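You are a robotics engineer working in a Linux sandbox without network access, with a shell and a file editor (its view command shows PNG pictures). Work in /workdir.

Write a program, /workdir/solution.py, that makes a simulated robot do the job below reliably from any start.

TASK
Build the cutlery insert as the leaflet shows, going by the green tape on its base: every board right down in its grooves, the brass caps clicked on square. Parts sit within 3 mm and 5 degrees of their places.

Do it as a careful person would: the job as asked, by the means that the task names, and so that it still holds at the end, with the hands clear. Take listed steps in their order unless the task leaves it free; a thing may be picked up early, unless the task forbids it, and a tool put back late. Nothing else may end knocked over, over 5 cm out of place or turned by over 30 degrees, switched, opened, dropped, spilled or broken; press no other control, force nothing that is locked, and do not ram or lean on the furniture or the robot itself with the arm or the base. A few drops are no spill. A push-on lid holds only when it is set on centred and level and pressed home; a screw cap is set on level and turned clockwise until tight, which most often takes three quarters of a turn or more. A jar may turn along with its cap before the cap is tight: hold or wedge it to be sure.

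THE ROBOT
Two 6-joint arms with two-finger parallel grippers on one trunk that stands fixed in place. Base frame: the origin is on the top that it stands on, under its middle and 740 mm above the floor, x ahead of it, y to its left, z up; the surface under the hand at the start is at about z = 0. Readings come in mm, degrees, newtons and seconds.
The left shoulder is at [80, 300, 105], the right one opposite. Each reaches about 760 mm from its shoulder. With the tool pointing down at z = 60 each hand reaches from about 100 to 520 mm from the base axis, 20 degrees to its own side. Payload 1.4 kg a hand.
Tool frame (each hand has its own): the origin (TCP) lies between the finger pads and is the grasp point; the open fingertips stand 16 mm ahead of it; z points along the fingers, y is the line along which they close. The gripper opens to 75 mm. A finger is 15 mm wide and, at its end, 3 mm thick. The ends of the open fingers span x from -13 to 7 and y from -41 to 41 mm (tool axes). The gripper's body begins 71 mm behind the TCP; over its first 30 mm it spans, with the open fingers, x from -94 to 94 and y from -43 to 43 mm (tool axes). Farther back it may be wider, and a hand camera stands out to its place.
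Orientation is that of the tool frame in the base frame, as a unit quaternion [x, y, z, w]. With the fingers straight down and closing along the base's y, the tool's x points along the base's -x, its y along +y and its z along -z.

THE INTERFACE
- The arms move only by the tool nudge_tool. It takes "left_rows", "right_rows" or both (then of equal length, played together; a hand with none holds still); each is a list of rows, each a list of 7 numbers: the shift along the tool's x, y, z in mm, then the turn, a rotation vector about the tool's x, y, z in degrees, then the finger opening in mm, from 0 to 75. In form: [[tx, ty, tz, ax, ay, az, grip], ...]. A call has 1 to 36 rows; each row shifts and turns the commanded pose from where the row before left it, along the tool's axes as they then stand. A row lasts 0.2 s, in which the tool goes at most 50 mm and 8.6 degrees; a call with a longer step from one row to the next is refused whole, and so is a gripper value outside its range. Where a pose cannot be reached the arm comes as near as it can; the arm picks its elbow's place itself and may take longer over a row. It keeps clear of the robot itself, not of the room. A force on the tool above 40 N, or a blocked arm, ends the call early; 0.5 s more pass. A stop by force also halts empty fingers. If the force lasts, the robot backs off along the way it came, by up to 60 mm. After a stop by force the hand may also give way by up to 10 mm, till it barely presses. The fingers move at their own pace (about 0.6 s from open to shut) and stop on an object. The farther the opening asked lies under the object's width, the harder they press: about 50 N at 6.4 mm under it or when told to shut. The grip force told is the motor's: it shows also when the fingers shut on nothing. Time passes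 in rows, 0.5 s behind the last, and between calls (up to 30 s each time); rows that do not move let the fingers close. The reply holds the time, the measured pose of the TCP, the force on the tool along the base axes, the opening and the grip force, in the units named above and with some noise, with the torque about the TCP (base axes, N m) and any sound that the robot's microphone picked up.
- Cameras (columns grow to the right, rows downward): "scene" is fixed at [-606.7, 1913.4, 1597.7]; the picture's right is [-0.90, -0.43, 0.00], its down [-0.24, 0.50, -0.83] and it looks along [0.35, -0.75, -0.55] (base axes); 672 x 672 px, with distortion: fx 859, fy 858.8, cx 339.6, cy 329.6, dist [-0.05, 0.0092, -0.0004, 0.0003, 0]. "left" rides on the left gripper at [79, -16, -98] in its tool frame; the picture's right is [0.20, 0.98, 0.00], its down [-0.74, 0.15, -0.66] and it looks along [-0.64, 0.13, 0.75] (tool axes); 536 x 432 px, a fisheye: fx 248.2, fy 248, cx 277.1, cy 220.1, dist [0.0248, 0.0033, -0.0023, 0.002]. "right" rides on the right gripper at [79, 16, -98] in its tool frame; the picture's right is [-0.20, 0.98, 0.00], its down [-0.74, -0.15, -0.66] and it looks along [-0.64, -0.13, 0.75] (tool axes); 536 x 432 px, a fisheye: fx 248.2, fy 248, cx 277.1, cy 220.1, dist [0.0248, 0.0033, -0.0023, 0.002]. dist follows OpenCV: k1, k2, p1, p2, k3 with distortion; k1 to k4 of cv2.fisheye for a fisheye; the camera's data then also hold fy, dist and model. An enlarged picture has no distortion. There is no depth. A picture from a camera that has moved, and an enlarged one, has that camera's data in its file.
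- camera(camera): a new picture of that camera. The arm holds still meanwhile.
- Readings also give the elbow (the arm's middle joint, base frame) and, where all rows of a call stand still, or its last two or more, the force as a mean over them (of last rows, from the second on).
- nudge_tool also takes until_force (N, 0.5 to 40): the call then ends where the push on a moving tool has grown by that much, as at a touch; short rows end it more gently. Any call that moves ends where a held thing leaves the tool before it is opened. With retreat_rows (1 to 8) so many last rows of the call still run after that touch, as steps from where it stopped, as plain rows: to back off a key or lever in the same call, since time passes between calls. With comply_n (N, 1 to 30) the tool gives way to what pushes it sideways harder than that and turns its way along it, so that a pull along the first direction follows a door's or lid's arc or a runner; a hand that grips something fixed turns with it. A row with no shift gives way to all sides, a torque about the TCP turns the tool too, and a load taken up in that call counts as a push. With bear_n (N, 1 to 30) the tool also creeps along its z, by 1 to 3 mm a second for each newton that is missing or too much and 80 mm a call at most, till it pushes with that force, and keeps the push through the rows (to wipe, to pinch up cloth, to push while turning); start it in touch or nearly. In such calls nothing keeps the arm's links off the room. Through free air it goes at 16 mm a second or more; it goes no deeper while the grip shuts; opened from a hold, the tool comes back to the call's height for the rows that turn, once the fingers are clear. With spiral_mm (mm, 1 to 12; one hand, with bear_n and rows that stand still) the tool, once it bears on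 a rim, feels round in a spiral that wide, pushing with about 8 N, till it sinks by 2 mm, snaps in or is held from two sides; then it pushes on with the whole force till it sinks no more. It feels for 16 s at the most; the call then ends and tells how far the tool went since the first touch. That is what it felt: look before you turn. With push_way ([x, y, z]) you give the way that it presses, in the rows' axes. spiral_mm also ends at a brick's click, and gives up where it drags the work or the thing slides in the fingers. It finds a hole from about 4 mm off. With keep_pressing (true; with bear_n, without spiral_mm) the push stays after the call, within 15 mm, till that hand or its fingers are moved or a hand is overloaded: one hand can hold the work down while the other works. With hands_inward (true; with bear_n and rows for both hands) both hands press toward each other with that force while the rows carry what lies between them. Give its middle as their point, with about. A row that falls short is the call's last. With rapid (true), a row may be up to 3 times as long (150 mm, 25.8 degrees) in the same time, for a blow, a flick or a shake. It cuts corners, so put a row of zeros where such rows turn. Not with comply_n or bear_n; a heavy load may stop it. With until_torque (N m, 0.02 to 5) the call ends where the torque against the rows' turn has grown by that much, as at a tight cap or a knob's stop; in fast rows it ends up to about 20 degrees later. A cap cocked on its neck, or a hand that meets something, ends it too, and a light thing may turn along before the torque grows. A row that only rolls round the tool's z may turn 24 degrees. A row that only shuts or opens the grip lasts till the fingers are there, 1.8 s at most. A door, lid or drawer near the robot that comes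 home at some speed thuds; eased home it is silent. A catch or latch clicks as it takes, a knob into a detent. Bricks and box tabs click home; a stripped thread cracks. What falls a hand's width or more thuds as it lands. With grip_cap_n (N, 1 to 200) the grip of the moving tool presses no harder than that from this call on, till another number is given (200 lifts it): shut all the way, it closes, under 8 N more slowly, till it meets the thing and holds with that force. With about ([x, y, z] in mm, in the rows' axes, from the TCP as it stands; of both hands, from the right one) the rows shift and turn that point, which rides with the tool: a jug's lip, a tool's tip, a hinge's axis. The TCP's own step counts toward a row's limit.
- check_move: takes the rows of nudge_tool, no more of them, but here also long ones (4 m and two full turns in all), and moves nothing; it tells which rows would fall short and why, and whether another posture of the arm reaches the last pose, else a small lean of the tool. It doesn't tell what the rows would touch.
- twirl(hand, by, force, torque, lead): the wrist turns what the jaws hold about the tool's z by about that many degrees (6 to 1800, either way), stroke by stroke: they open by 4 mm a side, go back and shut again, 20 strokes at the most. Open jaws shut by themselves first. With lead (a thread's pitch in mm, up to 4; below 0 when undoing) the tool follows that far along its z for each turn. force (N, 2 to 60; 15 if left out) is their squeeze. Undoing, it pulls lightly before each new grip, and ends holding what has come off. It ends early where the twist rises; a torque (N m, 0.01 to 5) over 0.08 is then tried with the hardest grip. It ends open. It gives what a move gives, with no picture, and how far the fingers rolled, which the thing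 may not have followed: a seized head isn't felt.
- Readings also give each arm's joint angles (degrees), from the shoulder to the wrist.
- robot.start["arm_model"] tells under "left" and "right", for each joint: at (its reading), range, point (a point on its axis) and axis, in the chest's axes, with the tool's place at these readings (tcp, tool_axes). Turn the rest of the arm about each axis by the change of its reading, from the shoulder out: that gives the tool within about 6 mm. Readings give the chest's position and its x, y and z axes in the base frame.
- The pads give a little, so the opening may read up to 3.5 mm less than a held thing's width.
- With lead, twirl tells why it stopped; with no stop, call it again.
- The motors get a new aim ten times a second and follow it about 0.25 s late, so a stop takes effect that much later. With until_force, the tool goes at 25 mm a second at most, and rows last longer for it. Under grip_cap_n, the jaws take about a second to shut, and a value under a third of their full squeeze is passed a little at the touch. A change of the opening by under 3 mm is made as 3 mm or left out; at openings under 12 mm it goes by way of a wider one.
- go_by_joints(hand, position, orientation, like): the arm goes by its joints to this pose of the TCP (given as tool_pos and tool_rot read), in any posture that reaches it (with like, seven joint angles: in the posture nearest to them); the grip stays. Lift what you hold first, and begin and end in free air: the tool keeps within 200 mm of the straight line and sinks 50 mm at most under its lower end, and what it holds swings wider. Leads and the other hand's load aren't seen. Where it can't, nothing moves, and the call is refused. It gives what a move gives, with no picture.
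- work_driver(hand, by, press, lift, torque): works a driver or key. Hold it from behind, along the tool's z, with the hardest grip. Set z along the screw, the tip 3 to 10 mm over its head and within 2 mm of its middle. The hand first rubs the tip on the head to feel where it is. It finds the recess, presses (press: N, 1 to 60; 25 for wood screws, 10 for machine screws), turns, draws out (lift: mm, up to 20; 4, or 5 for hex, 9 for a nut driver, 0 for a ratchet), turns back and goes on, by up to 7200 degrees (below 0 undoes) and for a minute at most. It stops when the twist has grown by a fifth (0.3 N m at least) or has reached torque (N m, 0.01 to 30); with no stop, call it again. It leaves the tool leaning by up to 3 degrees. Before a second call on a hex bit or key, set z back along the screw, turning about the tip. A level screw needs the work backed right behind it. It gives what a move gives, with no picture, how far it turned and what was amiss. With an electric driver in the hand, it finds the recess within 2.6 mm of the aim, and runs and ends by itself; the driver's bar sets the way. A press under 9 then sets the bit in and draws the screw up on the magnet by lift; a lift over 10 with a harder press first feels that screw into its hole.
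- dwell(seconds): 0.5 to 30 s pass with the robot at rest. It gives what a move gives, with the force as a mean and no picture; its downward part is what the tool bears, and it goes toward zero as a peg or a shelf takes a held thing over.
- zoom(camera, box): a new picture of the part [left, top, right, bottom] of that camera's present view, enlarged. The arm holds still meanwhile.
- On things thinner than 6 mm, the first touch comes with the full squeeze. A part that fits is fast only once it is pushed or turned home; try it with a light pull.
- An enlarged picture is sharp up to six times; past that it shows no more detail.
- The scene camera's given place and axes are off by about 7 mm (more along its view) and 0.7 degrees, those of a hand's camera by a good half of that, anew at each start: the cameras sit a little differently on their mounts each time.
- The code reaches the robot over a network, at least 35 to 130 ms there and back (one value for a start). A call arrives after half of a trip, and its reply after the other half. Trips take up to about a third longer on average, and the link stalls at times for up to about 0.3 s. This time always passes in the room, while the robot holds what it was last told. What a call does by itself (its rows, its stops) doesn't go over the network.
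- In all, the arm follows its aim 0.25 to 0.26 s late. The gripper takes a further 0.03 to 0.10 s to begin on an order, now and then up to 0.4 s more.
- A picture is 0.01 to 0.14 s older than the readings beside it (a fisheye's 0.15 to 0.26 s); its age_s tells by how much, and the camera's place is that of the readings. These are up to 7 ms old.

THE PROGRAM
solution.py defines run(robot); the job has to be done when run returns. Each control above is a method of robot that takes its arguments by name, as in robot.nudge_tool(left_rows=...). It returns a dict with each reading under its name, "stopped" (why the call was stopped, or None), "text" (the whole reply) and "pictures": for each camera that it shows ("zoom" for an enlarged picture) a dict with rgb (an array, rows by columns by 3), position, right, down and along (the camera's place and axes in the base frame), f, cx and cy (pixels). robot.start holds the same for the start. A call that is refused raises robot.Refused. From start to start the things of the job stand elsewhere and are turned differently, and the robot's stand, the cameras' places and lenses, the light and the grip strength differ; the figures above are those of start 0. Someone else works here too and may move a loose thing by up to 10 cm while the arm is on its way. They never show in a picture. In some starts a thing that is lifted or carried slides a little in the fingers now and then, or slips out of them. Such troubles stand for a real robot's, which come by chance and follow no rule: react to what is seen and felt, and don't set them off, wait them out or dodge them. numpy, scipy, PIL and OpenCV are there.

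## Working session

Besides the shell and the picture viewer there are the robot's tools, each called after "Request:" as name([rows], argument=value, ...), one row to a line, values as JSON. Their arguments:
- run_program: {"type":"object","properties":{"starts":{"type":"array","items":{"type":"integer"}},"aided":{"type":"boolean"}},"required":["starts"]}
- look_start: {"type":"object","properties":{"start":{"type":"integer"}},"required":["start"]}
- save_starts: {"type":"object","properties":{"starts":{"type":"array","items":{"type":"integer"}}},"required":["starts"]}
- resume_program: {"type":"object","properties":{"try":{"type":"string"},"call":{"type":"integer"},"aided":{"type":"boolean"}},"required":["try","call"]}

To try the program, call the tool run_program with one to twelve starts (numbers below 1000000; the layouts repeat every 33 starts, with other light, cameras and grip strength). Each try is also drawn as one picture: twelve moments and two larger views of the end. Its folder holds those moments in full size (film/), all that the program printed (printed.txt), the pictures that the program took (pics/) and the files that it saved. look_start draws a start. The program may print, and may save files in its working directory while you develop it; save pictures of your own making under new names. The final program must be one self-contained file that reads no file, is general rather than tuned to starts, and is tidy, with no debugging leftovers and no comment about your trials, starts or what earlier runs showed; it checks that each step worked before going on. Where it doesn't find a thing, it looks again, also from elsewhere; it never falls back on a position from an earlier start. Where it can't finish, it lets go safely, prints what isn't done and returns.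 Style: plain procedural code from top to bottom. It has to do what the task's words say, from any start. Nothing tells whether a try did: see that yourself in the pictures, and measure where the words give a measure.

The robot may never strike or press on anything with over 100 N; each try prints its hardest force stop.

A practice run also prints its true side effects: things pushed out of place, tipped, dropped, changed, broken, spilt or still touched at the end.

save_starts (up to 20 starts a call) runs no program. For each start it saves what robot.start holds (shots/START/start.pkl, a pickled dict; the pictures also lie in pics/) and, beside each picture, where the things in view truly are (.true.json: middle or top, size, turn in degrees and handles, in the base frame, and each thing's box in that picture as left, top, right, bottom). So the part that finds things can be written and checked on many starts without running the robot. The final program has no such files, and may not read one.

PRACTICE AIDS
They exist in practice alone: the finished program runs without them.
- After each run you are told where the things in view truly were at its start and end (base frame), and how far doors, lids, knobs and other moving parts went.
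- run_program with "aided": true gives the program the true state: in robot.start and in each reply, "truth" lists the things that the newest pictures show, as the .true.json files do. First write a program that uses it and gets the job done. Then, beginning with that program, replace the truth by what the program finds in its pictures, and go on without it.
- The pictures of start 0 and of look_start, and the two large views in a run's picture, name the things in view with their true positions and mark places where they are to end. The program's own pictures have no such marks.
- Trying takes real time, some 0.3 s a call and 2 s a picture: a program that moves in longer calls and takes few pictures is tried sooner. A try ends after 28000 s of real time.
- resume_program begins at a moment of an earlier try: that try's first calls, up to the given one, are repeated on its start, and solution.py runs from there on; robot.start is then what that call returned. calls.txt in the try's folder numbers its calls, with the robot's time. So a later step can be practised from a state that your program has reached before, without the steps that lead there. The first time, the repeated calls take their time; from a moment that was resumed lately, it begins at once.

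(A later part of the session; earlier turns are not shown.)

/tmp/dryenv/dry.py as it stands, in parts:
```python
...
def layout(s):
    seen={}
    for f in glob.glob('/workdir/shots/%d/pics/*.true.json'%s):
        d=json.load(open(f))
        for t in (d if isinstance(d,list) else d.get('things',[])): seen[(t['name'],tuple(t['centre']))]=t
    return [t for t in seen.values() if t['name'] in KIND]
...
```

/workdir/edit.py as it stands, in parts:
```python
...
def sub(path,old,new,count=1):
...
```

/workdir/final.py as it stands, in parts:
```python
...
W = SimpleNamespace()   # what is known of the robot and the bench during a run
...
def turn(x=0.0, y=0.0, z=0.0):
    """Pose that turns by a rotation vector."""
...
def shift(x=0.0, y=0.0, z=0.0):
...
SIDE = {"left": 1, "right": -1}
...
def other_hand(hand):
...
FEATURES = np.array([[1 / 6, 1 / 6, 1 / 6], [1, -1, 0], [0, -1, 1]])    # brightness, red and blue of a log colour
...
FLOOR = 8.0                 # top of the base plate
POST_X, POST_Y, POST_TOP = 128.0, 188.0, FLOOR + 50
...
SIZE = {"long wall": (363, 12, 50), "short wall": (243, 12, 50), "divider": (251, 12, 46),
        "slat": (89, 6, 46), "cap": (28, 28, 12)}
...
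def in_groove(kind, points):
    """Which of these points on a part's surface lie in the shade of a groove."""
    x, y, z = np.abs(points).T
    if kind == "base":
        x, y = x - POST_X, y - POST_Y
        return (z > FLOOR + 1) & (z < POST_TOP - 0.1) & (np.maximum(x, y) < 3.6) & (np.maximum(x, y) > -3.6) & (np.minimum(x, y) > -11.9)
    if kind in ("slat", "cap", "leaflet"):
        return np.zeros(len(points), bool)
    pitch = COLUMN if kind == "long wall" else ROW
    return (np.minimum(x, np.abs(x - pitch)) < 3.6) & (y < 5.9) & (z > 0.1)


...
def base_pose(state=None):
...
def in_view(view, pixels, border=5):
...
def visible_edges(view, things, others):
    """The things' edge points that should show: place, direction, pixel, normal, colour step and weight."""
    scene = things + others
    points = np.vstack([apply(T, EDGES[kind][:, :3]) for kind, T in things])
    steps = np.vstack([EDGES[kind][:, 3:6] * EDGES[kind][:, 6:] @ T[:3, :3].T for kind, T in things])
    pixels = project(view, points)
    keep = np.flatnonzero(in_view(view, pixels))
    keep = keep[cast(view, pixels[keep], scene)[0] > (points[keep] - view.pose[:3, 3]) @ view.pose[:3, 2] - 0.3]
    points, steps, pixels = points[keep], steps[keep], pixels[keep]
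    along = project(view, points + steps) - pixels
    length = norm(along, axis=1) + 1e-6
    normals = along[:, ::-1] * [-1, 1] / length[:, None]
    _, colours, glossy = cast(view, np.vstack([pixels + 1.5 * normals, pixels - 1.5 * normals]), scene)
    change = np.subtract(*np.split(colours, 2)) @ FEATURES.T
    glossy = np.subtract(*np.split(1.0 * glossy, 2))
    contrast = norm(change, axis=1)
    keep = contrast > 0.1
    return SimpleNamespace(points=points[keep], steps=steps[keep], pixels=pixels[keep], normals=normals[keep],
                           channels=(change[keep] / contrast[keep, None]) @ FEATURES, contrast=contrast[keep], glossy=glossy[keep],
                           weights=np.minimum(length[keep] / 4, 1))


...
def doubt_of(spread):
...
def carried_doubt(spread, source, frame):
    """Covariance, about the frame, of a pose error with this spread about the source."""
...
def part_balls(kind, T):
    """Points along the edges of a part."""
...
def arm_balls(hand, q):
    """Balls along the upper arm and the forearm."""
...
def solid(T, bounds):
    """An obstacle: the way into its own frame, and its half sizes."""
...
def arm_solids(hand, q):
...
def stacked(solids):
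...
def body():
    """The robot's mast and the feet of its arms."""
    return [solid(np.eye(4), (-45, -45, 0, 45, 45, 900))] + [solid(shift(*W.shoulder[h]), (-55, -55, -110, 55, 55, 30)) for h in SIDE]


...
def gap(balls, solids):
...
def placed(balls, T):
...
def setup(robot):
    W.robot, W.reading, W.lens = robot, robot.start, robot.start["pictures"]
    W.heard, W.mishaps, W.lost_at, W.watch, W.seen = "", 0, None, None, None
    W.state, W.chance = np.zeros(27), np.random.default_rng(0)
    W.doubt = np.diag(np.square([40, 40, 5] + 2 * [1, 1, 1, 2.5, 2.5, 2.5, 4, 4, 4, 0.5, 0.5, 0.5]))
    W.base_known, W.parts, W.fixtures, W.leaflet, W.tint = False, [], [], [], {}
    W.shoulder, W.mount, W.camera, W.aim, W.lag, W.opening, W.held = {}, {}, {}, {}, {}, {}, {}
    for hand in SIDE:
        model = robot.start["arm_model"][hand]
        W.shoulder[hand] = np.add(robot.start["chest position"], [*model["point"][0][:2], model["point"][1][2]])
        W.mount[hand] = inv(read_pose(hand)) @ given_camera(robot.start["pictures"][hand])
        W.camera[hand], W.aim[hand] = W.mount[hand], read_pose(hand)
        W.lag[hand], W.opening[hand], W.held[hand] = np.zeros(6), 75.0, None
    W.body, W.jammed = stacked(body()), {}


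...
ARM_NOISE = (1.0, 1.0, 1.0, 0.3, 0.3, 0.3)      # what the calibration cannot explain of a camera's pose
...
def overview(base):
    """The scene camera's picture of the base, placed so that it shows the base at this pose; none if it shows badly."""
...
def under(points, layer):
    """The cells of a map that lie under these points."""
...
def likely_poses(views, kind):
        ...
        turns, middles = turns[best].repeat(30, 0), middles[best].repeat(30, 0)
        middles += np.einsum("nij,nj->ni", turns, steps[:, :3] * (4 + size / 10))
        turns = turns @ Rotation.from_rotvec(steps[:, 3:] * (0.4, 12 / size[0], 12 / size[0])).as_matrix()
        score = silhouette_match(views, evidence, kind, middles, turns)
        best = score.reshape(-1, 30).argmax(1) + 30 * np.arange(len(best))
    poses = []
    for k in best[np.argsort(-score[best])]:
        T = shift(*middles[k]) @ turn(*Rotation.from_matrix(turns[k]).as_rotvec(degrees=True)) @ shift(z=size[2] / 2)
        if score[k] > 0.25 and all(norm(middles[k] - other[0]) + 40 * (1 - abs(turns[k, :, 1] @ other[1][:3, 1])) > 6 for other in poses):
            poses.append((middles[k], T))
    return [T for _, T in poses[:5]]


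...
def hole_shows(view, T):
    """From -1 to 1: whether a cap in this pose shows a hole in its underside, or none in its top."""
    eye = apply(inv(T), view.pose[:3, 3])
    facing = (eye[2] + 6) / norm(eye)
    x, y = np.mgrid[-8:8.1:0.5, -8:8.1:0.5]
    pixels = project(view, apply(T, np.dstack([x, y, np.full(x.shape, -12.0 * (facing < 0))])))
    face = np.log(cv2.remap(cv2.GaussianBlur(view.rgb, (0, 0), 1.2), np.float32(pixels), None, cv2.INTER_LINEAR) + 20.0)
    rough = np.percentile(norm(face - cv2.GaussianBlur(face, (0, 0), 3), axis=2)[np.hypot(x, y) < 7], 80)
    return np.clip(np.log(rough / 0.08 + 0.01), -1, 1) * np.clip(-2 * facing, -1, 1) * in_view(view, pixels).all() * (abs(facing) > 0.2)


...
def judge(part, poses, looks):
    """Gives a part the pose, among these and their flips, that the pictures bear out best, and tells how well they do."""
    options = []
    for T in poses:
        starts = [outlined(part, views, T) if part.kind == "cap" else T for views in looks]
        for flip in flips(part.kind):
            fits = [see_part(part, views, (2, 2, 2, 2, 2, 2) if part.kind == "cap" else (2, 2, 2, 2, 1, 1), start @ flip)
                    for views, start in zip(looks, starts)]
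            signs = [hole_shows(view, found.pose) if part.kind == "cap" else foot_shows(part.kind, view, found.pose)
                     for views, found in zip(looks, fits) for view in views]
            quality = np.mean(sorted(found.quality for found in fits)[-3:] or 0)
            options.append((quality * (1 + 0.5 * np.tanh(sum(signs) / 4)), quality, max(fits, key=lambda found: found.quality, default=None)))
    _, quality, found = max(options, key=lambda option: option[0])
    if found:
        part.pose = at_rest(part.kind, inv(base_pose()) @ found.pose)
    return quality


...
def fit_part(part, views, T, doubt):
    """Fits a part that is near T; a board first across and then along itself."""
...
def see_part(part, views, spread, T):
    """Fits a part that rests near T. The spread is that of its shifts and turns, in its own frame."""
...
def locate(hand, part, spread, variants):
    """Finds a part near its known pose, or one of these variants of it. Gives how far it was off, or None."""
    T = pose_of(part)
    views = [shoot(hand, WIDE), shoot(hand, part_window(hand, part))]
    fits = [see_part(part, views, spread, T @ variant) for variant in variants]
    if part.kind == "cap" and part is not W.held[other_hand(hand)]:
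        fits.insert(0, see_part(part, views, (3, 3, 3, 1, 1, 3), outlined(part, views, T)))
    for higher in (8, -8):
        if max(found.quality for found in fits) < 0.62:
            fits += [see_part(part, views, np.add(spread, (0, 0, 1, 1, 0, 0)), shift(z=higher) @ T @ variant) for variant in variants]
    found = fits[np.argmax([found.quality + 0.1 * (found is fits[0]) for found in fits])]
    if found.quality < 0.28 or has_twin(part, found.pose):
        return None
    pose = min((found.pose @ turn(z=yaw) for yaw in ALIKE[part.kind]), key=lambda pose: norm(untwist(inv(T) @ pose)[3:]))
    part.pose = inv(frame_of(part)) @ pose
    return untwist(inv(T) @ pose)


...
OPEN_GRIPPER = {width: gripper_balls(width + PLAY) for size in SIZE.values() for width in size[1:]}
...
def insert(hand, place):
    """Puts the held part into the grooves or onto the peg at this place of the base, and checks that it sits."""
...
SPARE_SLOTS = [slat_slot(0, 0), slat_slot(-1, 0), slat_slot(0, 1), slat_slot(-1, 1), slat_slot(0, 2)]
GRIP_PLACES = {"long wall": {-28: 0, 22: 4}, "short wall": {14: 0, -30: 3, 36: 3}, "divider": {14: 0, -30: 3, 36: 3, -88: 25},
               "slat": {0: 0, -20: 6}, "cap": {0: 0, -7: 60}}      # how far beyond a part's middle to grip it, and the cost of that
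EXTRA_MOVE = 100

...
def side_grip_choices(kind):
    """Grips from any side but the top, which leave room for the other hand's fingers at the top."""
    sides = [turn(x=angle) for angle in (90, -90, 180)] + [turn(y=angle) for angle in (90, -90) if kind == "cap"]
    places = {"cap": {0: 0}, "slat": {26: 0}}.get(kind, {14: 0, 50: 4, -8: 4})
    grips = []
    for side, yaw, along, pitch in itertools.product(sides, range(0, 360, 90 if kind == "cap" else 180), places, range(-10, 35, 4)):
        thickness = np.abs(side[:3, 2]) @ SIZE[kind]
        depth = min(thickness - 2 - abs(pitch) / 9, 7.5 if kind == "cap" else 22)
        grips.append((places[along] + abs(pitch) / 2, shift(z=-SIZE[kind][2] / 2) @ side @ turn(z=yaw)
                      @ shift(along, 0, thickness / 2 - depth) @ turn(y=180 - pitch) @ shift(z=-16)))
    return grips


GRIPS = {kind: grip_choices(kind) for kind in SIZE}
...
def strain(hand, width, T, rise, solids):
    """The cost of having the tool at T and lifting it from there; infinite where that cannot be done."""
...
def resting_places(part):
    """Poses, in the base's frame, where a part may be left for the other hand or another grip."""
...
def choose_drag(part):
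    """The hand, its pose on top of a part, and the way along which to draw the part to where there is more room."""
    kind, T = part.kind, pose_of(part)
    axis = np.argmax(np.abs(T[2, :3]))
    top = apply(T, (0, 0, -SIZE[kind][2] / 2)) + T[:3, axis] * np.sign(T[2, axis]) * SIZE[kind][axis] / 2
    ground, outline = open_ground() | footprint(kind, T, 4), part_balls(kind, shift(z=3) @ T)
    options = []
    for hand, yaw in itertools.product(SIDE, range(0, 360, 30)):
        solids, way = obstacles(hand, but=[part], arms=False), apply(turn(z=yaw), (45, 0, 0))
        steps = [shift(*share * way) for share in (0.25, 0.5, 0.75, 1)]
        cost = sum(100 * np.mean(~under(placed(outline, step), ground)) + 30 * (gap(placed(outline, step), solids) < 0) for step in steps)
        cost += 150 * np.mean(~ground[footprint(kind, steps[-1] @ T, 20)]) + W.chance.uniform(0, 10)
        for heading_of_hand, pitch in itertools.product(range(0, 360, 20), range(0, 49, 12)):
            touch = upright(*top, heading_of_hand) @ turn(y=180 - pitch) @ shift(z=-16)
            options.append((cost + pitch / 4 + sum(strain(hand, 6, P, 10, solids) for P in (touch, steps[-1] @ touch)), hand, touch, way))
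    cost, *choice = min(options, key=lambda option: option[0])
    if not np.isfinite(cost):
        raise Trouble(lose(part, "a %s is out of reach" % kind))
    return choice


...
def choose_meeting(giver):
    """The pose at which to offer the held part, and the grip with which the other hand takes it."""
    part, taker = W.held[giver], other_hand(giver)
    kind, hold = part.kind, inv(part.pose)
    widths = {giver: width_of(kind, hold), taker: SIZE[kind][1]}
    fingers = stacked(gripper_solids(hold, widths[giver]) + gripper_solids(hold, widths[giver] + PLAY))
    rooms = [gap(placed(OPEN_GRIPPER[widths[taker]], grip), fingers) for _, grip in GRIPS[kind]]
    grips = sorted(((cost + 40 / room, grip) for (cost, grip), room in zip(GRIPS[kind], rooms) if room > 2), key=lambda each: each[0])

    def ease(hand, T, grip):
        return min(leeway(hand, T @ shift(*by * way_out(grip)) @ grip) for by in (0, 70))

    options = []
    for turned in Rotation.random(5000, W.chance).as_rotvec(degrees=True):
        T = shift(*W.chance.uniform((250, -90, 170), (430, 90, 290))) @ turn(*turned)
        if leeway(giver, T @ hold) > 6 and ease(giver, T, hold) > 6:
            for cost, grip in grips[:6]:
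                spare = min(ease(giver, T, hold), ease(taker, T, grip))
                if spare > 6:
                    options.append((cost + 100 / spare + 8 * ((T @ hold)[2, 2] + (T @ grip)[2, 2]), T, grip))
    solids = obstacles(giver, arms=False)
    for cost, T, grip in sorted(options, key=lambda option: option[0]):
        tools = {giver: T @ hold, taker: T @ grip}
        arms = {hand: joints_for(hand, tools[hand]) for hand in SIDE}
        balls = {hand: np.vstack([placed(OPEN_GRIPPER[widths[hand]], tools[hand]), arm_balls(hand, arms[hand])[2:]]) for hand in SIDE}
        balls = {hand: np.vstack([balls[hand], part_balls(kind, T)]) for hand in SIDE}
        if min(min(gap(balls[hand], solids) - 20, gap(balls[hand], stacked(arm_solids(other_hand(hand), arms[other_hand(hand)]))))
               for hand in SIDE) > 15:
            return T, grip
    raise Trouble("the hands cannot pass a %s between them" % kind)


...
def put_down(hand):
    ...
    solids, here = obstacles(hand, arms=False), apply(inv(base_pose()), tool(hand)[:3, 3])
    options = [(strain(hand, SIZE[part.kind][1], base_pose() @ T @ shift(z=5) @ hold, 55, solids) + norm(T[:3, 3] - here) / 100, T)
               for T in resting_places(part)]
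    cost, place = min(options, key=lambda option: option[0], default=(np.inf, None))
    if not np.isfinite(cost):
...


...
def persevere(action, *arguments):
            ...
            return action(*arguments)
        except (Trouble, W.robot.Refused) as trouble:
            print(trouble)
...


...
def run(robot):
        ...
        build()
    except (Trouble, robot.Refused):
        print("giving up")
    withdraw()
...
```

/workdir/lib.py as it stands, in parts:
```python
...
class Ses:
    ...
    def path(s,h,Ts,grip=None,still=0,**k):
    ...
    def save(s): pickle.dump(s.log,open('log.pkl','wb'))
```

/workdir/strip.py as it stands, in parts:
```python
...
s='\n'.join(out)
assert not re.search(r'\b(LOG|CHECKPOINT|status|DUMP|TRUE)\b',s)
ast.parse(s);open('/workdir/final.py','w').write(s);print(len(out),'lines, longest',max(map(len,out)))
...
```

```bash
cd /workdir; cat > /tmp/e1.py <<'E'
import sys; sys.path.insert(0,'/workdir')
from edit import *
import glob,os
def anysub(old,new):
    hits=[f for f in sorted(glob.glob('/workdir/src/*.py')) if old in open(f).read()]
    assert len(hits)==1,(old,hits)
    s=open(hits[0]).read(); open(hits[0],'w').write(s.replace(old,new))
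anysub("except (Trouble, W.robot.Refused) as trouble:","except W.setbacks as trouble:")
anysub("    except (Trouble, robot.Refused):\n","    except W.setbacks:\n")
anysub("""    W.robot, W.reading, W.lens = robot, robot.start, robot.start["pictures"]
""","""    W.robot, W.reading, W.lens = robot, robot.start, robot.start["pictures"]
    W.setbacks = Trouble, robot.Refused, ValueError     # the last when the pictures give a fit nothing to go on
""")
anysub("""        return (z > FLOOR + 1) & (z < POST_TOP - 0.1) & (np.maximum(x, y) < 3.6) & (np.maximum(x, y) > -3.6) & (np.minimum(x, y) > -11.9)
""","""        return (z > FLOOR + 1) & (z < POST_TOP - 0.1) & (np.abs(np.maximum(x, y)) < 3.6) & (np.minimum(x, y) > -11.9)
""")
anysub("""                           channels=(change[keep] / contrast[keep, None]) @ FEATURES, contrast=contrast[keep], glossy=glossy[keep],
                           weights=np.minimum(length[keep] / 4, 1))""","""                           channels=(change[keep] / contrast[keep, None]) @ FEATURES, contrast=contrast[keep],
                           glossy=glossy[keep], weights=np.minimum(length[keep] / 4, 1))""")
anysub("""    return [solid(np.eye(4), (-45, -45, 0, 45, 45, 900))] + [solid(shift(*W.shoulder[h]), (-55, -55, -110, 55, 55, 30)) for h in SIDE]
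""","""    mast = solid(np.eye(4), (-45, -45, 0, 45, 45, 900))
    return [mast] + [solid(shift(*W.shoulder[hand]), (-55, -55, -110, 55, 55, 30)) for hand in SIDE]
""")
anysub("""        if score[k] > 0.25 and all(norm(middles[k] - other[0]) + 40 * (1 - abs(turns[k, :, 1] @ other[1][:3, 1])) > 6 for other in poses):
""","""        fresh = all(norm(middles[k] - middle) + 40 * (1 - abs(turns[k, :, 1] @ other[:3, 1])) > 6 for middle, other in poses)
        if score[k] > 0.25 and fresh:
""")
anysub("""    return np.clip(np.log(rough / 0.08 + 0.01), -1, 1) * np.clip(-2 * facing, -1, 1) * in_view(view, pixels).all() * (abs(facing) > 0.2)
""","""    plain_to_see = in_view(view, pixels).all() and abs(facing) > 0.2
    return np.clip(np.log(rough / 0.08 + 0.01), -1, 1) * np.clip(-2 * facing, -1, 1) * plain_to_see
""")
anysub("""            options.append((quality * (1 + 0.5 * np.tanh(sum(signs) / 4)), quality, max(fits, key=lambda found: found.quality, default=None)))
""","""            best = max(fits, key=lambda found: found.quality, default=None)
            options.append((quality * (1 + 0.5 * np.tanh(sum(signs) / 4)), quality, best))
""")
anysub("""            fits += [see_part(part, views, np.add(spread, (0, 0, 1, 1, 0, 0)), shift(z=higher) @ T @ variant) for variant in variants]
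""","""            wider = np.add(spread, (0, 0, 1, 1, 0, 0))
            fits += [see_part(part, views, wider, shift(z=higher) @ T @ variant) for variant in variants]
""")
anysub("""GRIP_PLACES = {"long wall": {-28: 0, 22: 4}, "short wall": {14: 0, -30: 3, 36: 3}, "divider": {14: 0, -30: 3, 36: 3, -88: 25},
               "slat": {0: 0, -20: 6}, "cap": {0: 0, -7: 60}}      # how far beyond a part's middle to grip it, and the cost of that
""","""# How far beyond a part's middle it may be gripped, and the cost of that.
GRIP_PLACES = {"long wall": {-28: 0, 22: 4}, "short wall": {14: 0, -30: 3, 36: 3},
               "divider": {14: 0, -30: 3, 36: 3, -88: 25}, "slat": {0: 0, -20: 6}, "cap": {0: 0, -7: 60}}
""")
anysub("""        grips.append((places[along] + abs(pitch) / 2, shift(z=-SIZE[kind][2] / 2) @ side @ turn(z=yaw)
""","""        grips.append((places[along] + abs(pitch) / 2, shift(z=-SIZE[kind][2] / 2) @ side @ turn(z=yaw)
""")
anysub("""        cost = sum(100 * np.mean(~under(placed(outline, step), ground)) + 30 * (gap(placed(outline, step), solids) < 0) for step in steps)
""","""        stops = [placed(outline, step) for step in steps]
        cost = sum(100 * np.mean(~under(stop, ground)) + 30 * (gap(stop, solids) < 0) for stop in stops)
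""")
anysub("""            options.append((cost + pitch / 4 + sum(strain(hand, 6, P, 10, solids) for P in (touch, steps[-1] @ touch)), hand, touch, way))
""","""            effort = sum(strain(hand, 6, P, 10, solids) for P in (touch, steps[-1] @ touch))
            options.append((cost + pitch / 4 + effort, hand, touch, way))
""")
anysub("""    grips = sorted(((cost + 40 / room, grip) for (cost, grip), room in zip(GRIPS[kind], rooms) if room > 2), key=lambda each: each[0])
""","""    grips = [(cost + 40 / room, grip) for (cost, grip), room in zip(GRIPS[kind], rooms) if room > 2]
    grips.sort(key=lambda each: each[0])
""")
anysub("""        balls = {hand: np.vstack([placed(OPEN_GRIPPER[widths[hand]], tools[hand]), arm_balls(hand, arms[hand])[2:]]) for hand in SIDE}
        balls = {hand: np.vstack([balls[hand], part_balls(kind, T)]) for hand in SIDE}
        if min(min(gap(balls[hand], solids) - 20, gap(balls[hand], stacked(arm_solids(other_hand(hand), arms[other_hand(hand)]))))
               for hand in SIDE) > 15:
""","""        balls = {hand: np.vstack([placed(OPEN_GRIPPER[widths[hand]], tools[hand]), arm_balls(hand, arms[hand])[2:],
                                  part_balls(kind, T)]) for hand in SIDE}
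        if all(gap(balls[hand], solids) > 35 and gap(balls[hand], stacked(arm_solids(other, arms[other]))) > 15
               for hand, other in ((giver, taker), (taker, giver))):
""")
anysub("""    options = [(strain(hand, SIZE[part.kind][1], base_pose() @ T @ shift(z=5) @ hold, 55, solids) + norm(T[:3, 3] - here) / 100, T)
               for T in resting_places(part)]
""","""    width = SIZE[part.kind][1]
    options = [(strain(hand, width, base_pose() @ T @ shift(z=5) @ hold, 55, solids) + norm(T[:3, 3] - here) / 100, T)
               for T in resting_places(part)]
""")
s=open('/workdir/strip.py').read()
s=s.replace("assert not re.search","""for a,b in [("    found = max(fits, key=lambda found: found.share * found.count ** 0.3)\\n    return found\\n","    return max(fits, key=lambda found: found.share * found.count ** 0.3)\\n"),
  ("    found = fit_part(part, views, T, doubt_of(spread) + carried_doubt(ARM_NOISE, views[0].pose, T))\\n    return found\\n","    return fit_part(part, views, T, doubt_of(spread) + carried_doubt(ARM_NOISE, views[0].pose, T))\\n"),
  ("    views += overview(W.seen)\\n    return views\\n","    return views + overview(W.seen)\\n")]:
    assert s.count(a)==1,a
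    s=s.replace(a,b)
assert not re.search""")
open('/workdir/strip.py','w').write(s)
E
python /tmp/e1.py; sh build.sh; python strip.py; diff final_039.py final.py | head -150; awk 'length>130{print FILENAME":"FNR": "$0}' final.py; grep -n "setbacks\|Refused" dry.py dev.py
```

```text
2215 lines, longest 132
unused ['MISTAKEN', 'edge_points', 'grip_choices', 'part_boxes', 'run', 'side_grip_choices']
245c245
<         return (z > FLOOR + 1) & (z < POST_TOP - 0.1) & (np.maximum(x, y) < 3.6) & (np.maximum(x, y) > -3.6) & (np.minimum(x, y) > -11.9)
---
>         return (z > FLOOR + 1) & (z < POST_TOP - 0.1) & (np.abs(np.maximum(x, y)) < 3.6) & (np.minimum(x, y) > -11.9)
433,434c433,434
<                            channels=(change[keep] / contrast[keep, None]) @ FEATURES, contrast=contrast[keep], glossy=glossy[keep],
<                            weights=np.minimum(length[keep] / 4, 1))
---
>                            channels=(change[keep] / contrast[keep, None]) @ FEATURES, contrast=contrast[keep],
>                            glossy=glossy[keep], weights=np.minimum(length[keep] / 4, 1))
607c607,608
<     return [solid(np.eye(4), (-45, -45, 0, 45, 45, 900))] + [solid(shift(*W.shoulder[h]), (-55, -55, -110, 55, 55, 30)) for h in SIDE]
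---
>     mast = solid(np.eye(4), (-45, -45, 0, 45, 45, 900))
>     return [mast] + [solid(shift(*W.shoulder[hand]), (-55, -55, -110, 55, 55, 30)) for hand in SIDE]
803a805
>     W.setbacks = Trouble, robot.Refused, ValueError     # the last when the pictures give a fit nothing to go on
833,834c835
<     found = max(fits, key=lambda found: found.share * found.count ** 0.3)
<     return found
---
>     return max(fits, key=lambda found: found.share * found.count ** 0.3)
1246c1247,1248
<         if score[k] > 0.25 and all(norm(middles[k] - other[0]) + 40 * (1 - abs(turns[k, :, 1] @ other[1][:3, 1])) > 6 for other in poses):
---
>         fresh = all(norm(middles[k] - middle) + 40 * (1 - abs(turns[k, :, 1] @ other[:3, 1])) > 6 for middle, other in poses)
>         if score[k] > 0.25 and fresh:
1332c1334,1335
<     return np.clip(np.log(rough / 0.08 + 0.01), -1, 1) * np.clip(-2 * facing, -1, 1) * in_view(view, pixels).all() * (abs(facing) > 0.2)
---
>     plain_to_see = in_view(view, pixels).all() and abs(facing) > 0.2
>     return np.clip(np.log(rough / 0.08 + 0.01), -1, 1) * np.clip(-2 * facing, -1, 1) * plain_to_see
1364c1367,1368
<             options.append((quality * (1 + 0.5 * np.tanh(sum(signs) / 4)), quality, max(fits, key=lambda found: found.quality, default=None)))
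---
>             best = max(fits, key=lambda found: found.quality, default=None)
>             options.append((quality * (1 + 0.5 * np.tanh(sum(signs) / 4)), quality, best))
1491,1492c1495
<     found = fit_part(part, views, T, doubt_of(spread) + carried_doubt(ARM_NOISE, views[0].pose, T))
<     return found
---
>     return fit_part(part, views, T, doubt_of(spread) + carried_doubt(ARM_NOISE, views[0].pose, T))
1512c1515,1516
<             fits += [see_part(part, views, np.add(spread, (0, 0, 1, 1, 0, 0)), shift(z=higher) @ T @ variant) for variant in variants]
---
>             wider = np.add(spread, (0, 0, 1, 1, 0, 0))
>             fits += [see_part(part, views, wider, shift(z=higher) @ T @ variant) for variant in variants]
1567,1568c1571
<     views += overview(W.seen)
<     return views
---
>     return views + overview(W.seen)
1825,1826c1828,1830
< GRIP_PLACES = {"long wall": {-28: 0, 22: 4}, "short wall": {14: 0, -30: 3, 36: 3}, "divider": {14: 0, -30: 3, 36: 3, -88: 25},
<                "slat": {0: 0, -20: 6}, "cap": {0: 0, -7: 60}}      # how far beyond a part's middle to grip it, and the cost of that
---
> # How far beyond a part's middle it may be gripped, and the cost of that.
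> GRIP_PLACES = {"long wall": {-28: 0, 22: 4}, "short wall": {14: 0, -30: 3, 36: 3},
>                "divider": {14: 0, -30: 3, 36: 3, -88: 25}, "slat": {0: 0, -20: 6}, "cap": {0: 0, -7: 60}}
2001c2005,2006
<         cost = sum(100 * np.mean(~under(placed(outline, step), ground)) + 30 * (gap(placed(outline, step), solids) < 0) for step in steps)
---
>         stops = [placed(outline, step) for step in steps]
>         cost = sum(100 * np.mean(~under(stop, ground)) + 30 * (gap(stop, solids) < 0) for stop in stops)
2005c2010,2011
<             options.append((cost + pitch / 4 + sum(strain(hand, 6, P, 10, solids) for P in (touch, steps[-1] @ touch)), hand, touch, way))
---
>             effort = sum(strain(hand, 6, P, 10, solids) for P in (touch, steps[-1] @ touch))
>             options.append((cost + pitch / 4 + effort, hand, touch, way))
2029c2035,2036
<     grips = sorted(((cost + 40 / room, grip) for (cost, grip), room in zip(GRIPS[kind], rooms) if room > 2), key=lambda each: each[0])
---
>     grips = [(cost + 40 / room, grip) for (cost, grip), room in zip(GRIPS[kind], rooms) if room > 2]
>     grips.sort(key=lambda each: each[0])
2046,2049c2053,2056
<         balls = {hand: np.vstack([placed(OPEN_GRIPPER[widths[hand]], tools[hand]), arm_balls(hand, arms[hand])[2:]]) for hand in SIDE}
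<         balls = {hand: np.vstack([balls[hand], part_balls(kind, T)]) for hand in SIDE}
<         if min(min(gap(balls[hand], solids) - 20, gap(balls[hand], stacked(arm_solids(other_hand(hand), arms[other_hand(hand)]))))
<                for hand in SIDE) > 15:
---
>         balls = {hand: np.vstack([placed(OPEN_GRIPPER[widths[hand]], tools[hand]), arm_balls(hand, arms[hand])[2:],
>                                   part_balls(kind, T)]) for hand in SIDE}
>         if all(gap(balls[hand], solids) > 35 and gap(balls[hand], stacked(arm_solids(other, arms[other]))) > 15
>                for hand, other in ((giver, taker), (taker, giver))):
2077c2084,2085
<     options = [(strain(hand, SIZE[part.kind][1], base_pose() @ T @ shift(z=5) @ hold, 55, solids) + norm(T[:3, 3] - here) / 100, T)
---
>     width = SIZE[part.kind][1]
>     options = [(strain(hand, width, base_pose() @ T @ shift(z=5) @ hold, 55, solids) + norm(T[:3, 3] - here) / 100, T)
2160c2168
<         except (Trouble, W.robot.Refused) as trouble:
---
>         except W.setbacks as trouble:
2189c2197
<         except (Trouble, W.robot.Refused) as trouble:
---
>         except W.setbacks as trouble:
2199c2207
<     except (Trouble, robot.Refused):
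---
>     except W.setbacks:
final.py:1848:     for side, yaw, along, pitch in itertools.product(sides, range(0, 360, 90 if kind == "cap" else 180), places, range(-10, 35, 4)):
dry.py:8:class Refused(Exception): pass
dry.py:10:    Refused=Refused
dev.py:27:    def __init__(s,r): s.r=r;s.start=r.start;s.Refused=r.Refused
```

```bash
cd /workdir; python - <<'E'
import sys; sys.path.insert(0,'/workdir')
from edit import *
sub('70_plan.py','''    for side, yaw, along, pitch in itertools.product(sides, range(0, 360, 90 if kind == "cap" else 180), places, range(-10, 35, 4)):
''','''    yaws = range(0, 360, 90 if kind == "cap" else 180)
    for side, yaw, along, pitch in itertools.product(sides, yaws, places, range(-10, 35, 4)):
''')
E
sh build.sh; python strip.py; timeout 200 python dry.py 1 5 2>&1 | tail -3 | cut -c1-200; cp final.py final_043.py; cp -r src src_043; cp final.py solution.py; python -c "import solution"
```

```text
2216 lines, longest 130
unused ['MISTAKEN', 'edge_points', 'grip_choices', 'part_boxes', 'run', 'side_grip_choices']
5 ok 22s loL loL shL shL diL diR diR slR slR slR slR* slL slR slR slR caL caR caR caL
```

Request:
run_program(starts=[20,21,22,23], aided=false)

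```text
start 20: the program ran to its end; ended at 1532 s after 984 calls; force stops 0; side effects: none; picture: runs/043_start20/film.png
truly, at the start (base frame, mm): long oak wall middle [365.0, 212.0, 29.0], turned 0.0 degrees; short oak wall middle [320.0, 298.0, 29.0], turned 0.0 degrees; long oak wall middle [365.0, 255.0, 29.0], turned 0.0 degrees; short oak wall middle [320.0, 341.0, 29.0], turned 0.0 degrees; walnut divider middle [375.0, 411.0, 23.0], turned -179.0 degrees; walnut divider middle [320.0, -312.0, 27.0], turned 0.0 degrees; walnut divider middle [320.0, -355.0, 27.0], turned 0.0 degrees; beech slat middle [210.0, -445.0, 27.0], turned -90.0 degrees; beech slat middle [254.0, -445.0, 27.0], turned -90.0 degrees; beech slat middle [298.0, -445.0, 27.0], turned -90.0 degrees; beech slat middle [342.0, -445.0, 27.0], turned -90.0 degrees; beech slat middle [386.0, -445.0, 27.0], turned -90.0 degrees; beech slat middle [430.0, -445.0, 27.0], turned -90.0 degrees; beech slat middle [474.0, -445.0, 27.0], turned -90.0 degrees; brass corner cap middle [479.0, 311.0, 6.0], turned -140.0 degrees; brass corner cap middle [597.0, 288.0, 6.0], turned 134.0 degrees
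truly, at the end (base frame, mm): long oak wall middle [468.0, -50.0, 33.0], turned 90.0 degrees; short oak wall middle [339.0, 138.0, 33.0], turned -180.0 degrees; long oak wall middle [212.0, -51.0, 33.0], turned -90.0 degrees; short oak wall middle [340.0, -238.0, 33.0], turned 0.0 degrees; walnut divider middle [339.0, 43.0, 31.0], turned -180.0 degrees; walnut divider middle [340.0, -50.0, 31.0], turned 0.0 degrees; walnut divider middle [340.0, -145.0, 31.0], turned 0.0 degrees; beech slat middle [400.0, -192.0, 31.0], turned 90.0 degrees; beech slat middle [340.0, -191.0, 31.0], turned 90.0 degrees; beech slat middle [400.0, -97.0, 31.0], turned 90.0 degrees; beech slat middle [280.0, -98.0, 31.0], turned 90.0 degrees; beech slat middle [280.0, -192.0, 31.0], turned 90.0 degrees; beech slat middle [400.0, -3.0, 31.0], turned 90.0 degrees; beech slat middle [400.0, 90.0, 31.0], turned 90.0 degrees; brass corner cap middle [212.0, 138.0, 65.0], turned -90.0 degrees; brass corner cap middle [468.0, 138.0, 65.0], turned -180.0 degrees
a cap is no longer to be seen below the fingers
a cap is not where it was
the insert is built

start 21: the program ran to its end; ended at 1554 s after 931 calls; force stops 0; side effects: none; picture: runs/043_start21/film.png
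truly, at the start (base frame, mm): long oak wall middle [365.0, 112.0, 29.0], turned 0.0 degrees; short oak wall middle [320.0, 198.0, 29.0], turned 0.0 degrees; long oak wall middle [365.0, 155.0, 29.0], turned 0.0 degrees; short oak wall middle [320.0, 241.0, 29.0], turned 0.0 degrees; walnut divider middle [255.0, 338.0, 23.0], turned -11.0 degrees; walnut divider middle [320.0, -412.0, 27.0], turned 0.0 degrees; walnut divider middle [320.0, -455.0, 27.0], turned 0.0 degrees; beech slat middle [210.0, -545.0, 27.0], turned -90.0 degrees; beech slat middle [254.0, -545.0, 27.0], turned -90.0 degrees; beech slat middle [298.0, -545.0, 27.0], turned -90.0 degrees; beech slat middle [342.0, -545.0, 27.0], turned -90.0 degrees; beech slat middle [386.0, -545.0, 27.0], turned -90.0 degrees; beech slat middle [430.0, -545.0, 27.0], turned -90.0 degrees; beech slat middle [474.0, -545.0, 27.0], turned -90.0 degrees; brass corner cap middle [582.0, 119.0, 6.0], turned -8.0 degrees; brass corner cap middle [507.0, 296.0, 6.0], turned 23.0 degrees
truly, at the end (base frame, mm): long oak wall middle [468.0, -151.0, 33.0], turned 90.0 degrees; short oak wall middle [339.0, -339.0, 33.0], turned 0.0 degrees; long oak wall middle [211.0, -150.0, 33.0], turned -90.0 degrees; short oak wall middle [340.0, 38.0, 33.0], turned 180.0 degrees; walnut divider middle [340.0, -56.0, 31.0], turned 0.0 degrees; walnut divider middle [340.0, -151.0, 31.0], turned 0.0 degrees; walnut divider middle [338.0, -244.0, 31.0], turned 0.0 degrees; beech slat middle [339.0, -291.0, 31.0], turned 90.0 degrees; beech slat middle [399.0, -291.0, 31.0], turned 91.0 degrees; beech slat middle [279.0, -197.0, 31.0], turned 89.0 degrees; beech slat middle [279.0, -293.0, 31.0], turned 90.0 degrees; beech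 slat middle [400.0, -105.0, 31.0], turned 90.0 degrees; beech slat middle [401.0, -10.0, 31.0], turned 90.0 degrees; brass corner cap middle [468.0, 37.0, 65.0], turned -1.0 degrees; brass corner cap middle [212.0, 38.0, 65.0], turned -90.0 degrees; brass corner cap middle [211.0, -338.0, 65.0], turned 1.0 degrees
the insert is built

start 22: the program ran to its end; ended at 1683 s after 1058 calls; force stops 0; side effects: none; picture: runs/043_start22/film.png
truly, at the start (base frame, mm): long oak wall middle [365.0, 212.0, 29.0], turned 0.0 degrees; short oak wall middle [320.0, 298.0, 29.0], turned 0.0 degrees; long oak wall middle [365.0, 255.0, 29.0], turned 0.0 degrees; short oak wall middle [320.0, 341.0, 29.0], turned 0.0 degrees; walnut divider middle [399.0, 451.0, 23.0], turned 159.0 degrees; walnut divider middle [320.0, -312.0, 27.0], turned 0.0 degrees; walnut divider middle [320.0, -355.0, 27.0], turned 0.0 degrees; beech slat middle [210.0, -445.0, 27.0], turned -90.0 degrees; beech slat middle [254.0, -445.0, 27.0], turned -90.0 degrees; beech slat middle [298.0, -445.0, 27.0], turned -90.0 degrees; beech slat middle [342.0, -445.0, 27.0], turned -90.0 degrees; beech slat middle [386.0, -445.0, 27.0], turned -90.0 degrees; beech slat middle [430.0, -445.0, 27.0], turned -90.0 degrees; beech slat middle [474.0, -445.0, 27.0], turned -90.0 degrees; brass corner cap middle [611.0, 240.0, 6.0], turned -116.0 degrees; brass corner cap middle [569.0, 356.0, 6.0], turned 166.0 degrees
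truly, at the end (base frame, mm): long oak wall middle [212.0, -50.0, 33.0], turned -90.0 degrees; short oak wall middle [340.0, -239.0, 33.0], turned 0.0 degrees; long oak wall middle [468.0, -50.0, 33.0], turned 90.0 degrees; short oak wall middle [340.0, 138.0, 33.0], turned 180.0 degrees; walnut divider middle [340.0, 44.0, 31.0], turned 180.0 degrees; walnut divider middle [340.0, -144.0, 31.0], turned 0.0 degrees; walnut divider middle [341.0, -50.0, 31.0], turned 0.0 degrees; brass corner cap middle [468.0, 138.0, 65.0], turned -90.0 degrees; brass corner cap middle [212.0, 138.0, 65.0], turned 90.0 degrees; brass corner cap middle [212.0, -238.0, 65.0], turned 180.0 degrees; brass corner cap middle [468.0, -238.0, 65.0], turned -90.0 degrees
the insert is built

start 23: the program ran to its end; ended at 1692 s after 1084 calls; force stops 0; side effects: none; picture: runs/043_start23/film.png
truly, at the start (base frame, mm): long oak wall middle [365.0, 162.0, 29.0], turned 0.0 degrees; short oak wall middle [320.0, 248.0, 29.0], turned 0.0 degrees; long oak wall middle [365.0, 205.0, 29.0], turned 0.0 degrees; short oak wall middle [320.0, 291.0, 29.0], turned 0.0 degrees; walnut divider middle [320.0, 334.0, 27.0], turned 0.0 degrees; walnut divider middle [391.0, -624.0, 23.0], turned 152.0 degrees; walnut divider middle [320.0, -405.0, 27.0], turned 0.0 degrees; beech slat middle [210.0, -495.0, 27.0], turned -90.0 degrees; beech slat middle [254.0, -495.0, 27.0], turned -90.0 degrees; beech slat middle [298.0, -495.0, 27.0], turned -90.0 degrees; beech slat middle [342.0, -495.0, 27.0], turned -90.0 degrees; beech slat middle [386.0, -495.0, 27.0], turned -90.0 degrees; beech slat middle [430.0, -495.0, 27.0], turned -90.0 degrees; beech slat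 middle [474.0, -495.0, 27.0], turned -90.0 degrees; brass corner cap middle [643.0, 191.0, 6.0], turned -103.0 degrees; brass corner cap middle [543.0, 277.0, 6.0], turned -24.0 degrees
truly, at the end (base frame, mm): long oak wall middle [468.0, -100.0, 33.0], turned 90.0 degrees; short oak wall middle [341.0, -289.0, 33.0], turned 0.0 degrees; long oak wall middle [212.0, -100.0, 33.0], turned -90.0 degrees; short oak wall middle [340.0, 88.0, 33.0], turned -180.0 degrees; walnut divider middle [340.0, -6.0, 31.0], turned 0.0 degrees; walnut divider middle [340.0, -100.0, 31.0], turned -180.0 degrees; walnut divider middle [341.0, -194.0, 31.0], turned 0.0 degrees; beech slat middle [341.0, -241.0, 31.0], turned 90.0 degrees; beech slat middle [281.0, -240.0, 31.0], turned 90.0 degrees; beech slat middle [401.0, -242.0, 31.0], turned 90.0 degrees; beech slat middle [280.0, -147.0, 31.0], turned 90.0 degrees; beech slat middle [400.0, -53.0, 31.0], turned 89.0 degrees; beech slat middle [401.0, 41.0, 31.0], turned 90.0 degrees; brass corner cap middle [468.0, 88.0, 65.0], turned -90.0 degrees; brass corner cap middle [212.0, 87.0, 65.0], turned 180.0 degrees; brass corner cap middle [212.0, -289.0, 65.0], turned 0.0 degrees
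the insert is built
```

```bash
cd /workdir; cat > ends.py <<'E'
import sys,glob
from PIL import Image,ImageDraw
runs=sys.argv[1:]
m=Image.new('RGB',(672*2,672*((len(runs)+1)//2)))
for i,r in enumerate(runs):
    f=sorted(glob.glob(f'/workdir/runs/{r}/pics/*zoom*.png'),key=lambda s:int(s.split('/')[-1].split('_')[0]))
    im=next(Image.open(x) for x in f[::-1] if Image.open(x).size[0]>600).convert('RGB').resize((672,672))
    ImageDraw.Draw(im).text((8,650),r,fill=(255,255,0))
    m.paste(im,(672*(i%2),672*(i//2)))
m.save('/tmp/ends.png')
E
python ends.py 043_start20 043_start21 043_start22 043_start23; for r in runs/043_*; do echo $r; grep -c -i "thud\|left the tool" $r/calls.txt; done; head -3 runs/043_start20/calls.txt | cut -c1-250
```

```text
runs/043_start20
0
runs/043_start21
0
runs/043_start22
0
runs/043_start23
0
1 7.0 s nudge_tool
2 7.8 s go_by_joints
3 12.4 s nudge_tool
```

View /tmp/ends.png

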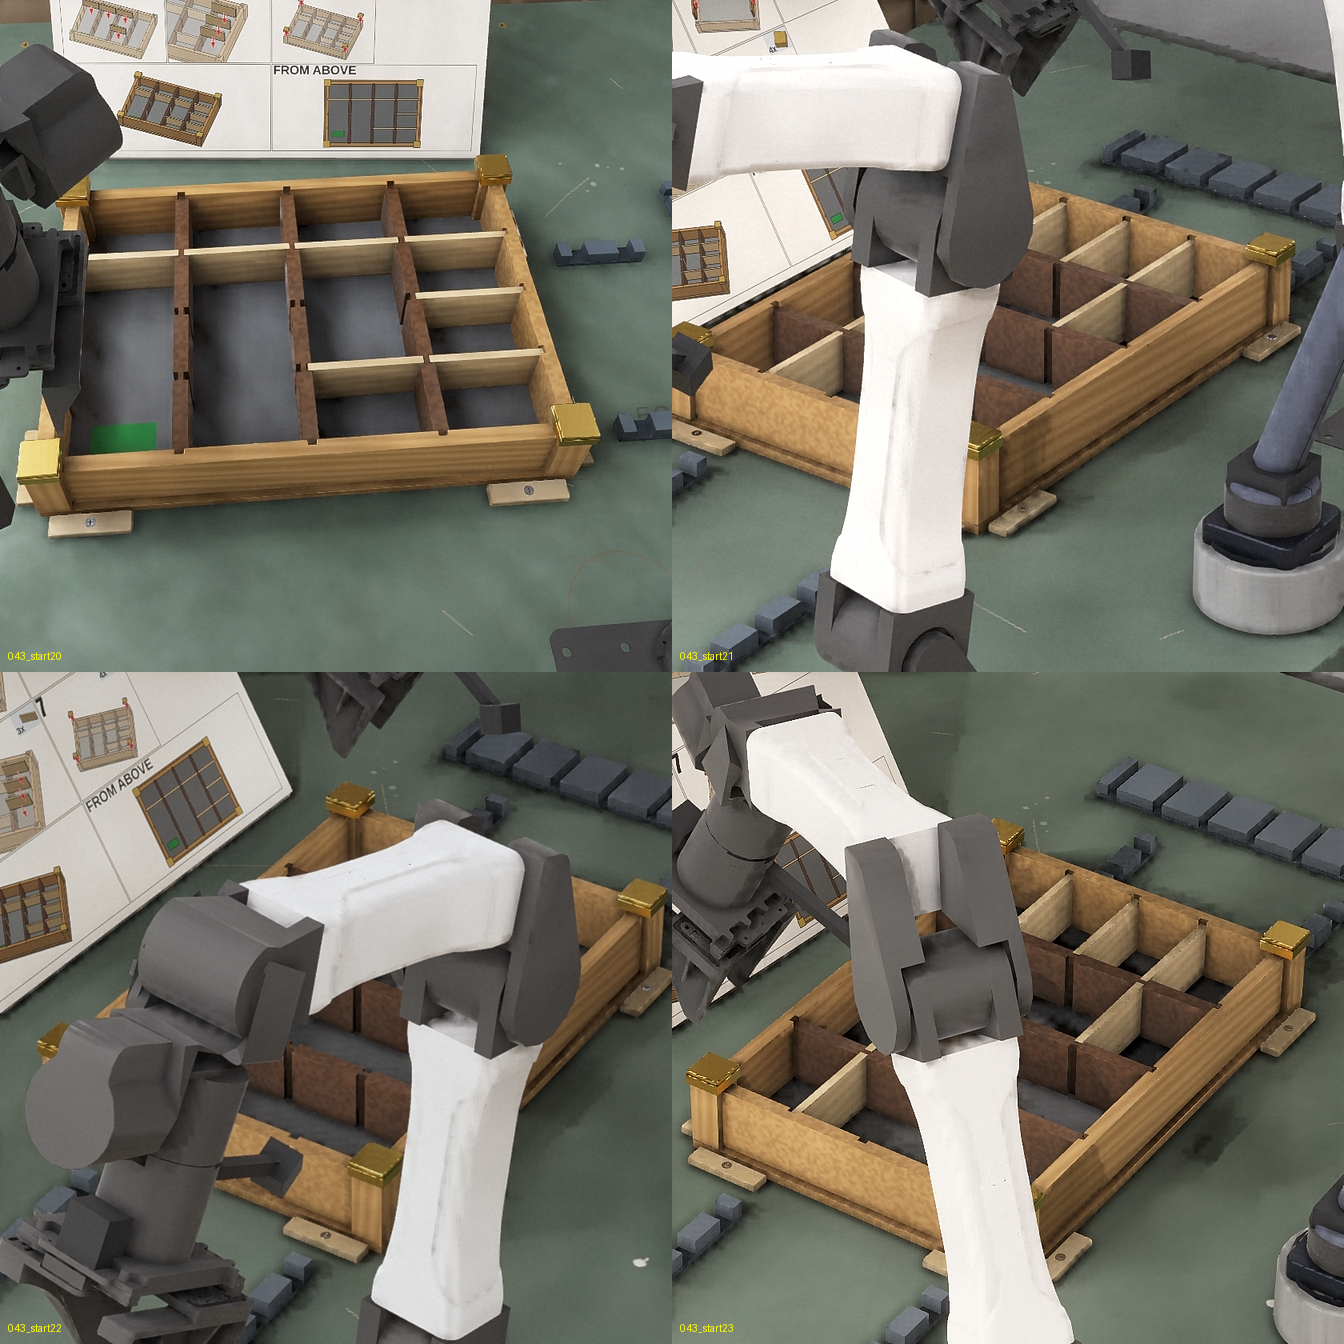

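```bash
cd /workdir; cat > ends2.py <<'E'
"""the last wide hand-camera pictures that look over the base, per run"""
import sys,glob,json,numpy as np
from PIL import Image,ImageDraw
runs=sys.argv[1:]
N=3;S=440
m=Image.new('RGB',(S*N,S*len(runs)))
for i,r in enumerate(runs):
    f=sorted(glob.glob(f'/workdir/runs/{r}/pics/*zoom*.png'),key=lambda s:int(s.split('/')[-1].split('_')[0]))
    picks=[];last=None
    for k in range(len(f)-1,0,-1):
        if Image.open(f[k]).size[0]>600:
            j=json.load(open(f[k-1][:-4]+'.json'));p=np.array(j['position'])
            if all(np.linalg.norm(p[:2]-q[:2])>100 for q,_ in picks): picks.append((p,f[k-1]))
        if len(picks)==N: break
    for c,(p,x) in enumerate(picks):
        im=Image.open(x).convert('RGB').resize((S,S));ImageDraw.Draw(im).text((8,S-16),r+' '+x.split('/')[-1],fill=(255,255,0))
        m.paste(im,(S*c,S*i))
m.save('/tmp/ends2.png')
E
python ends2.py 043_start21 043_start22 043_start23
```

```text
(no output)
```

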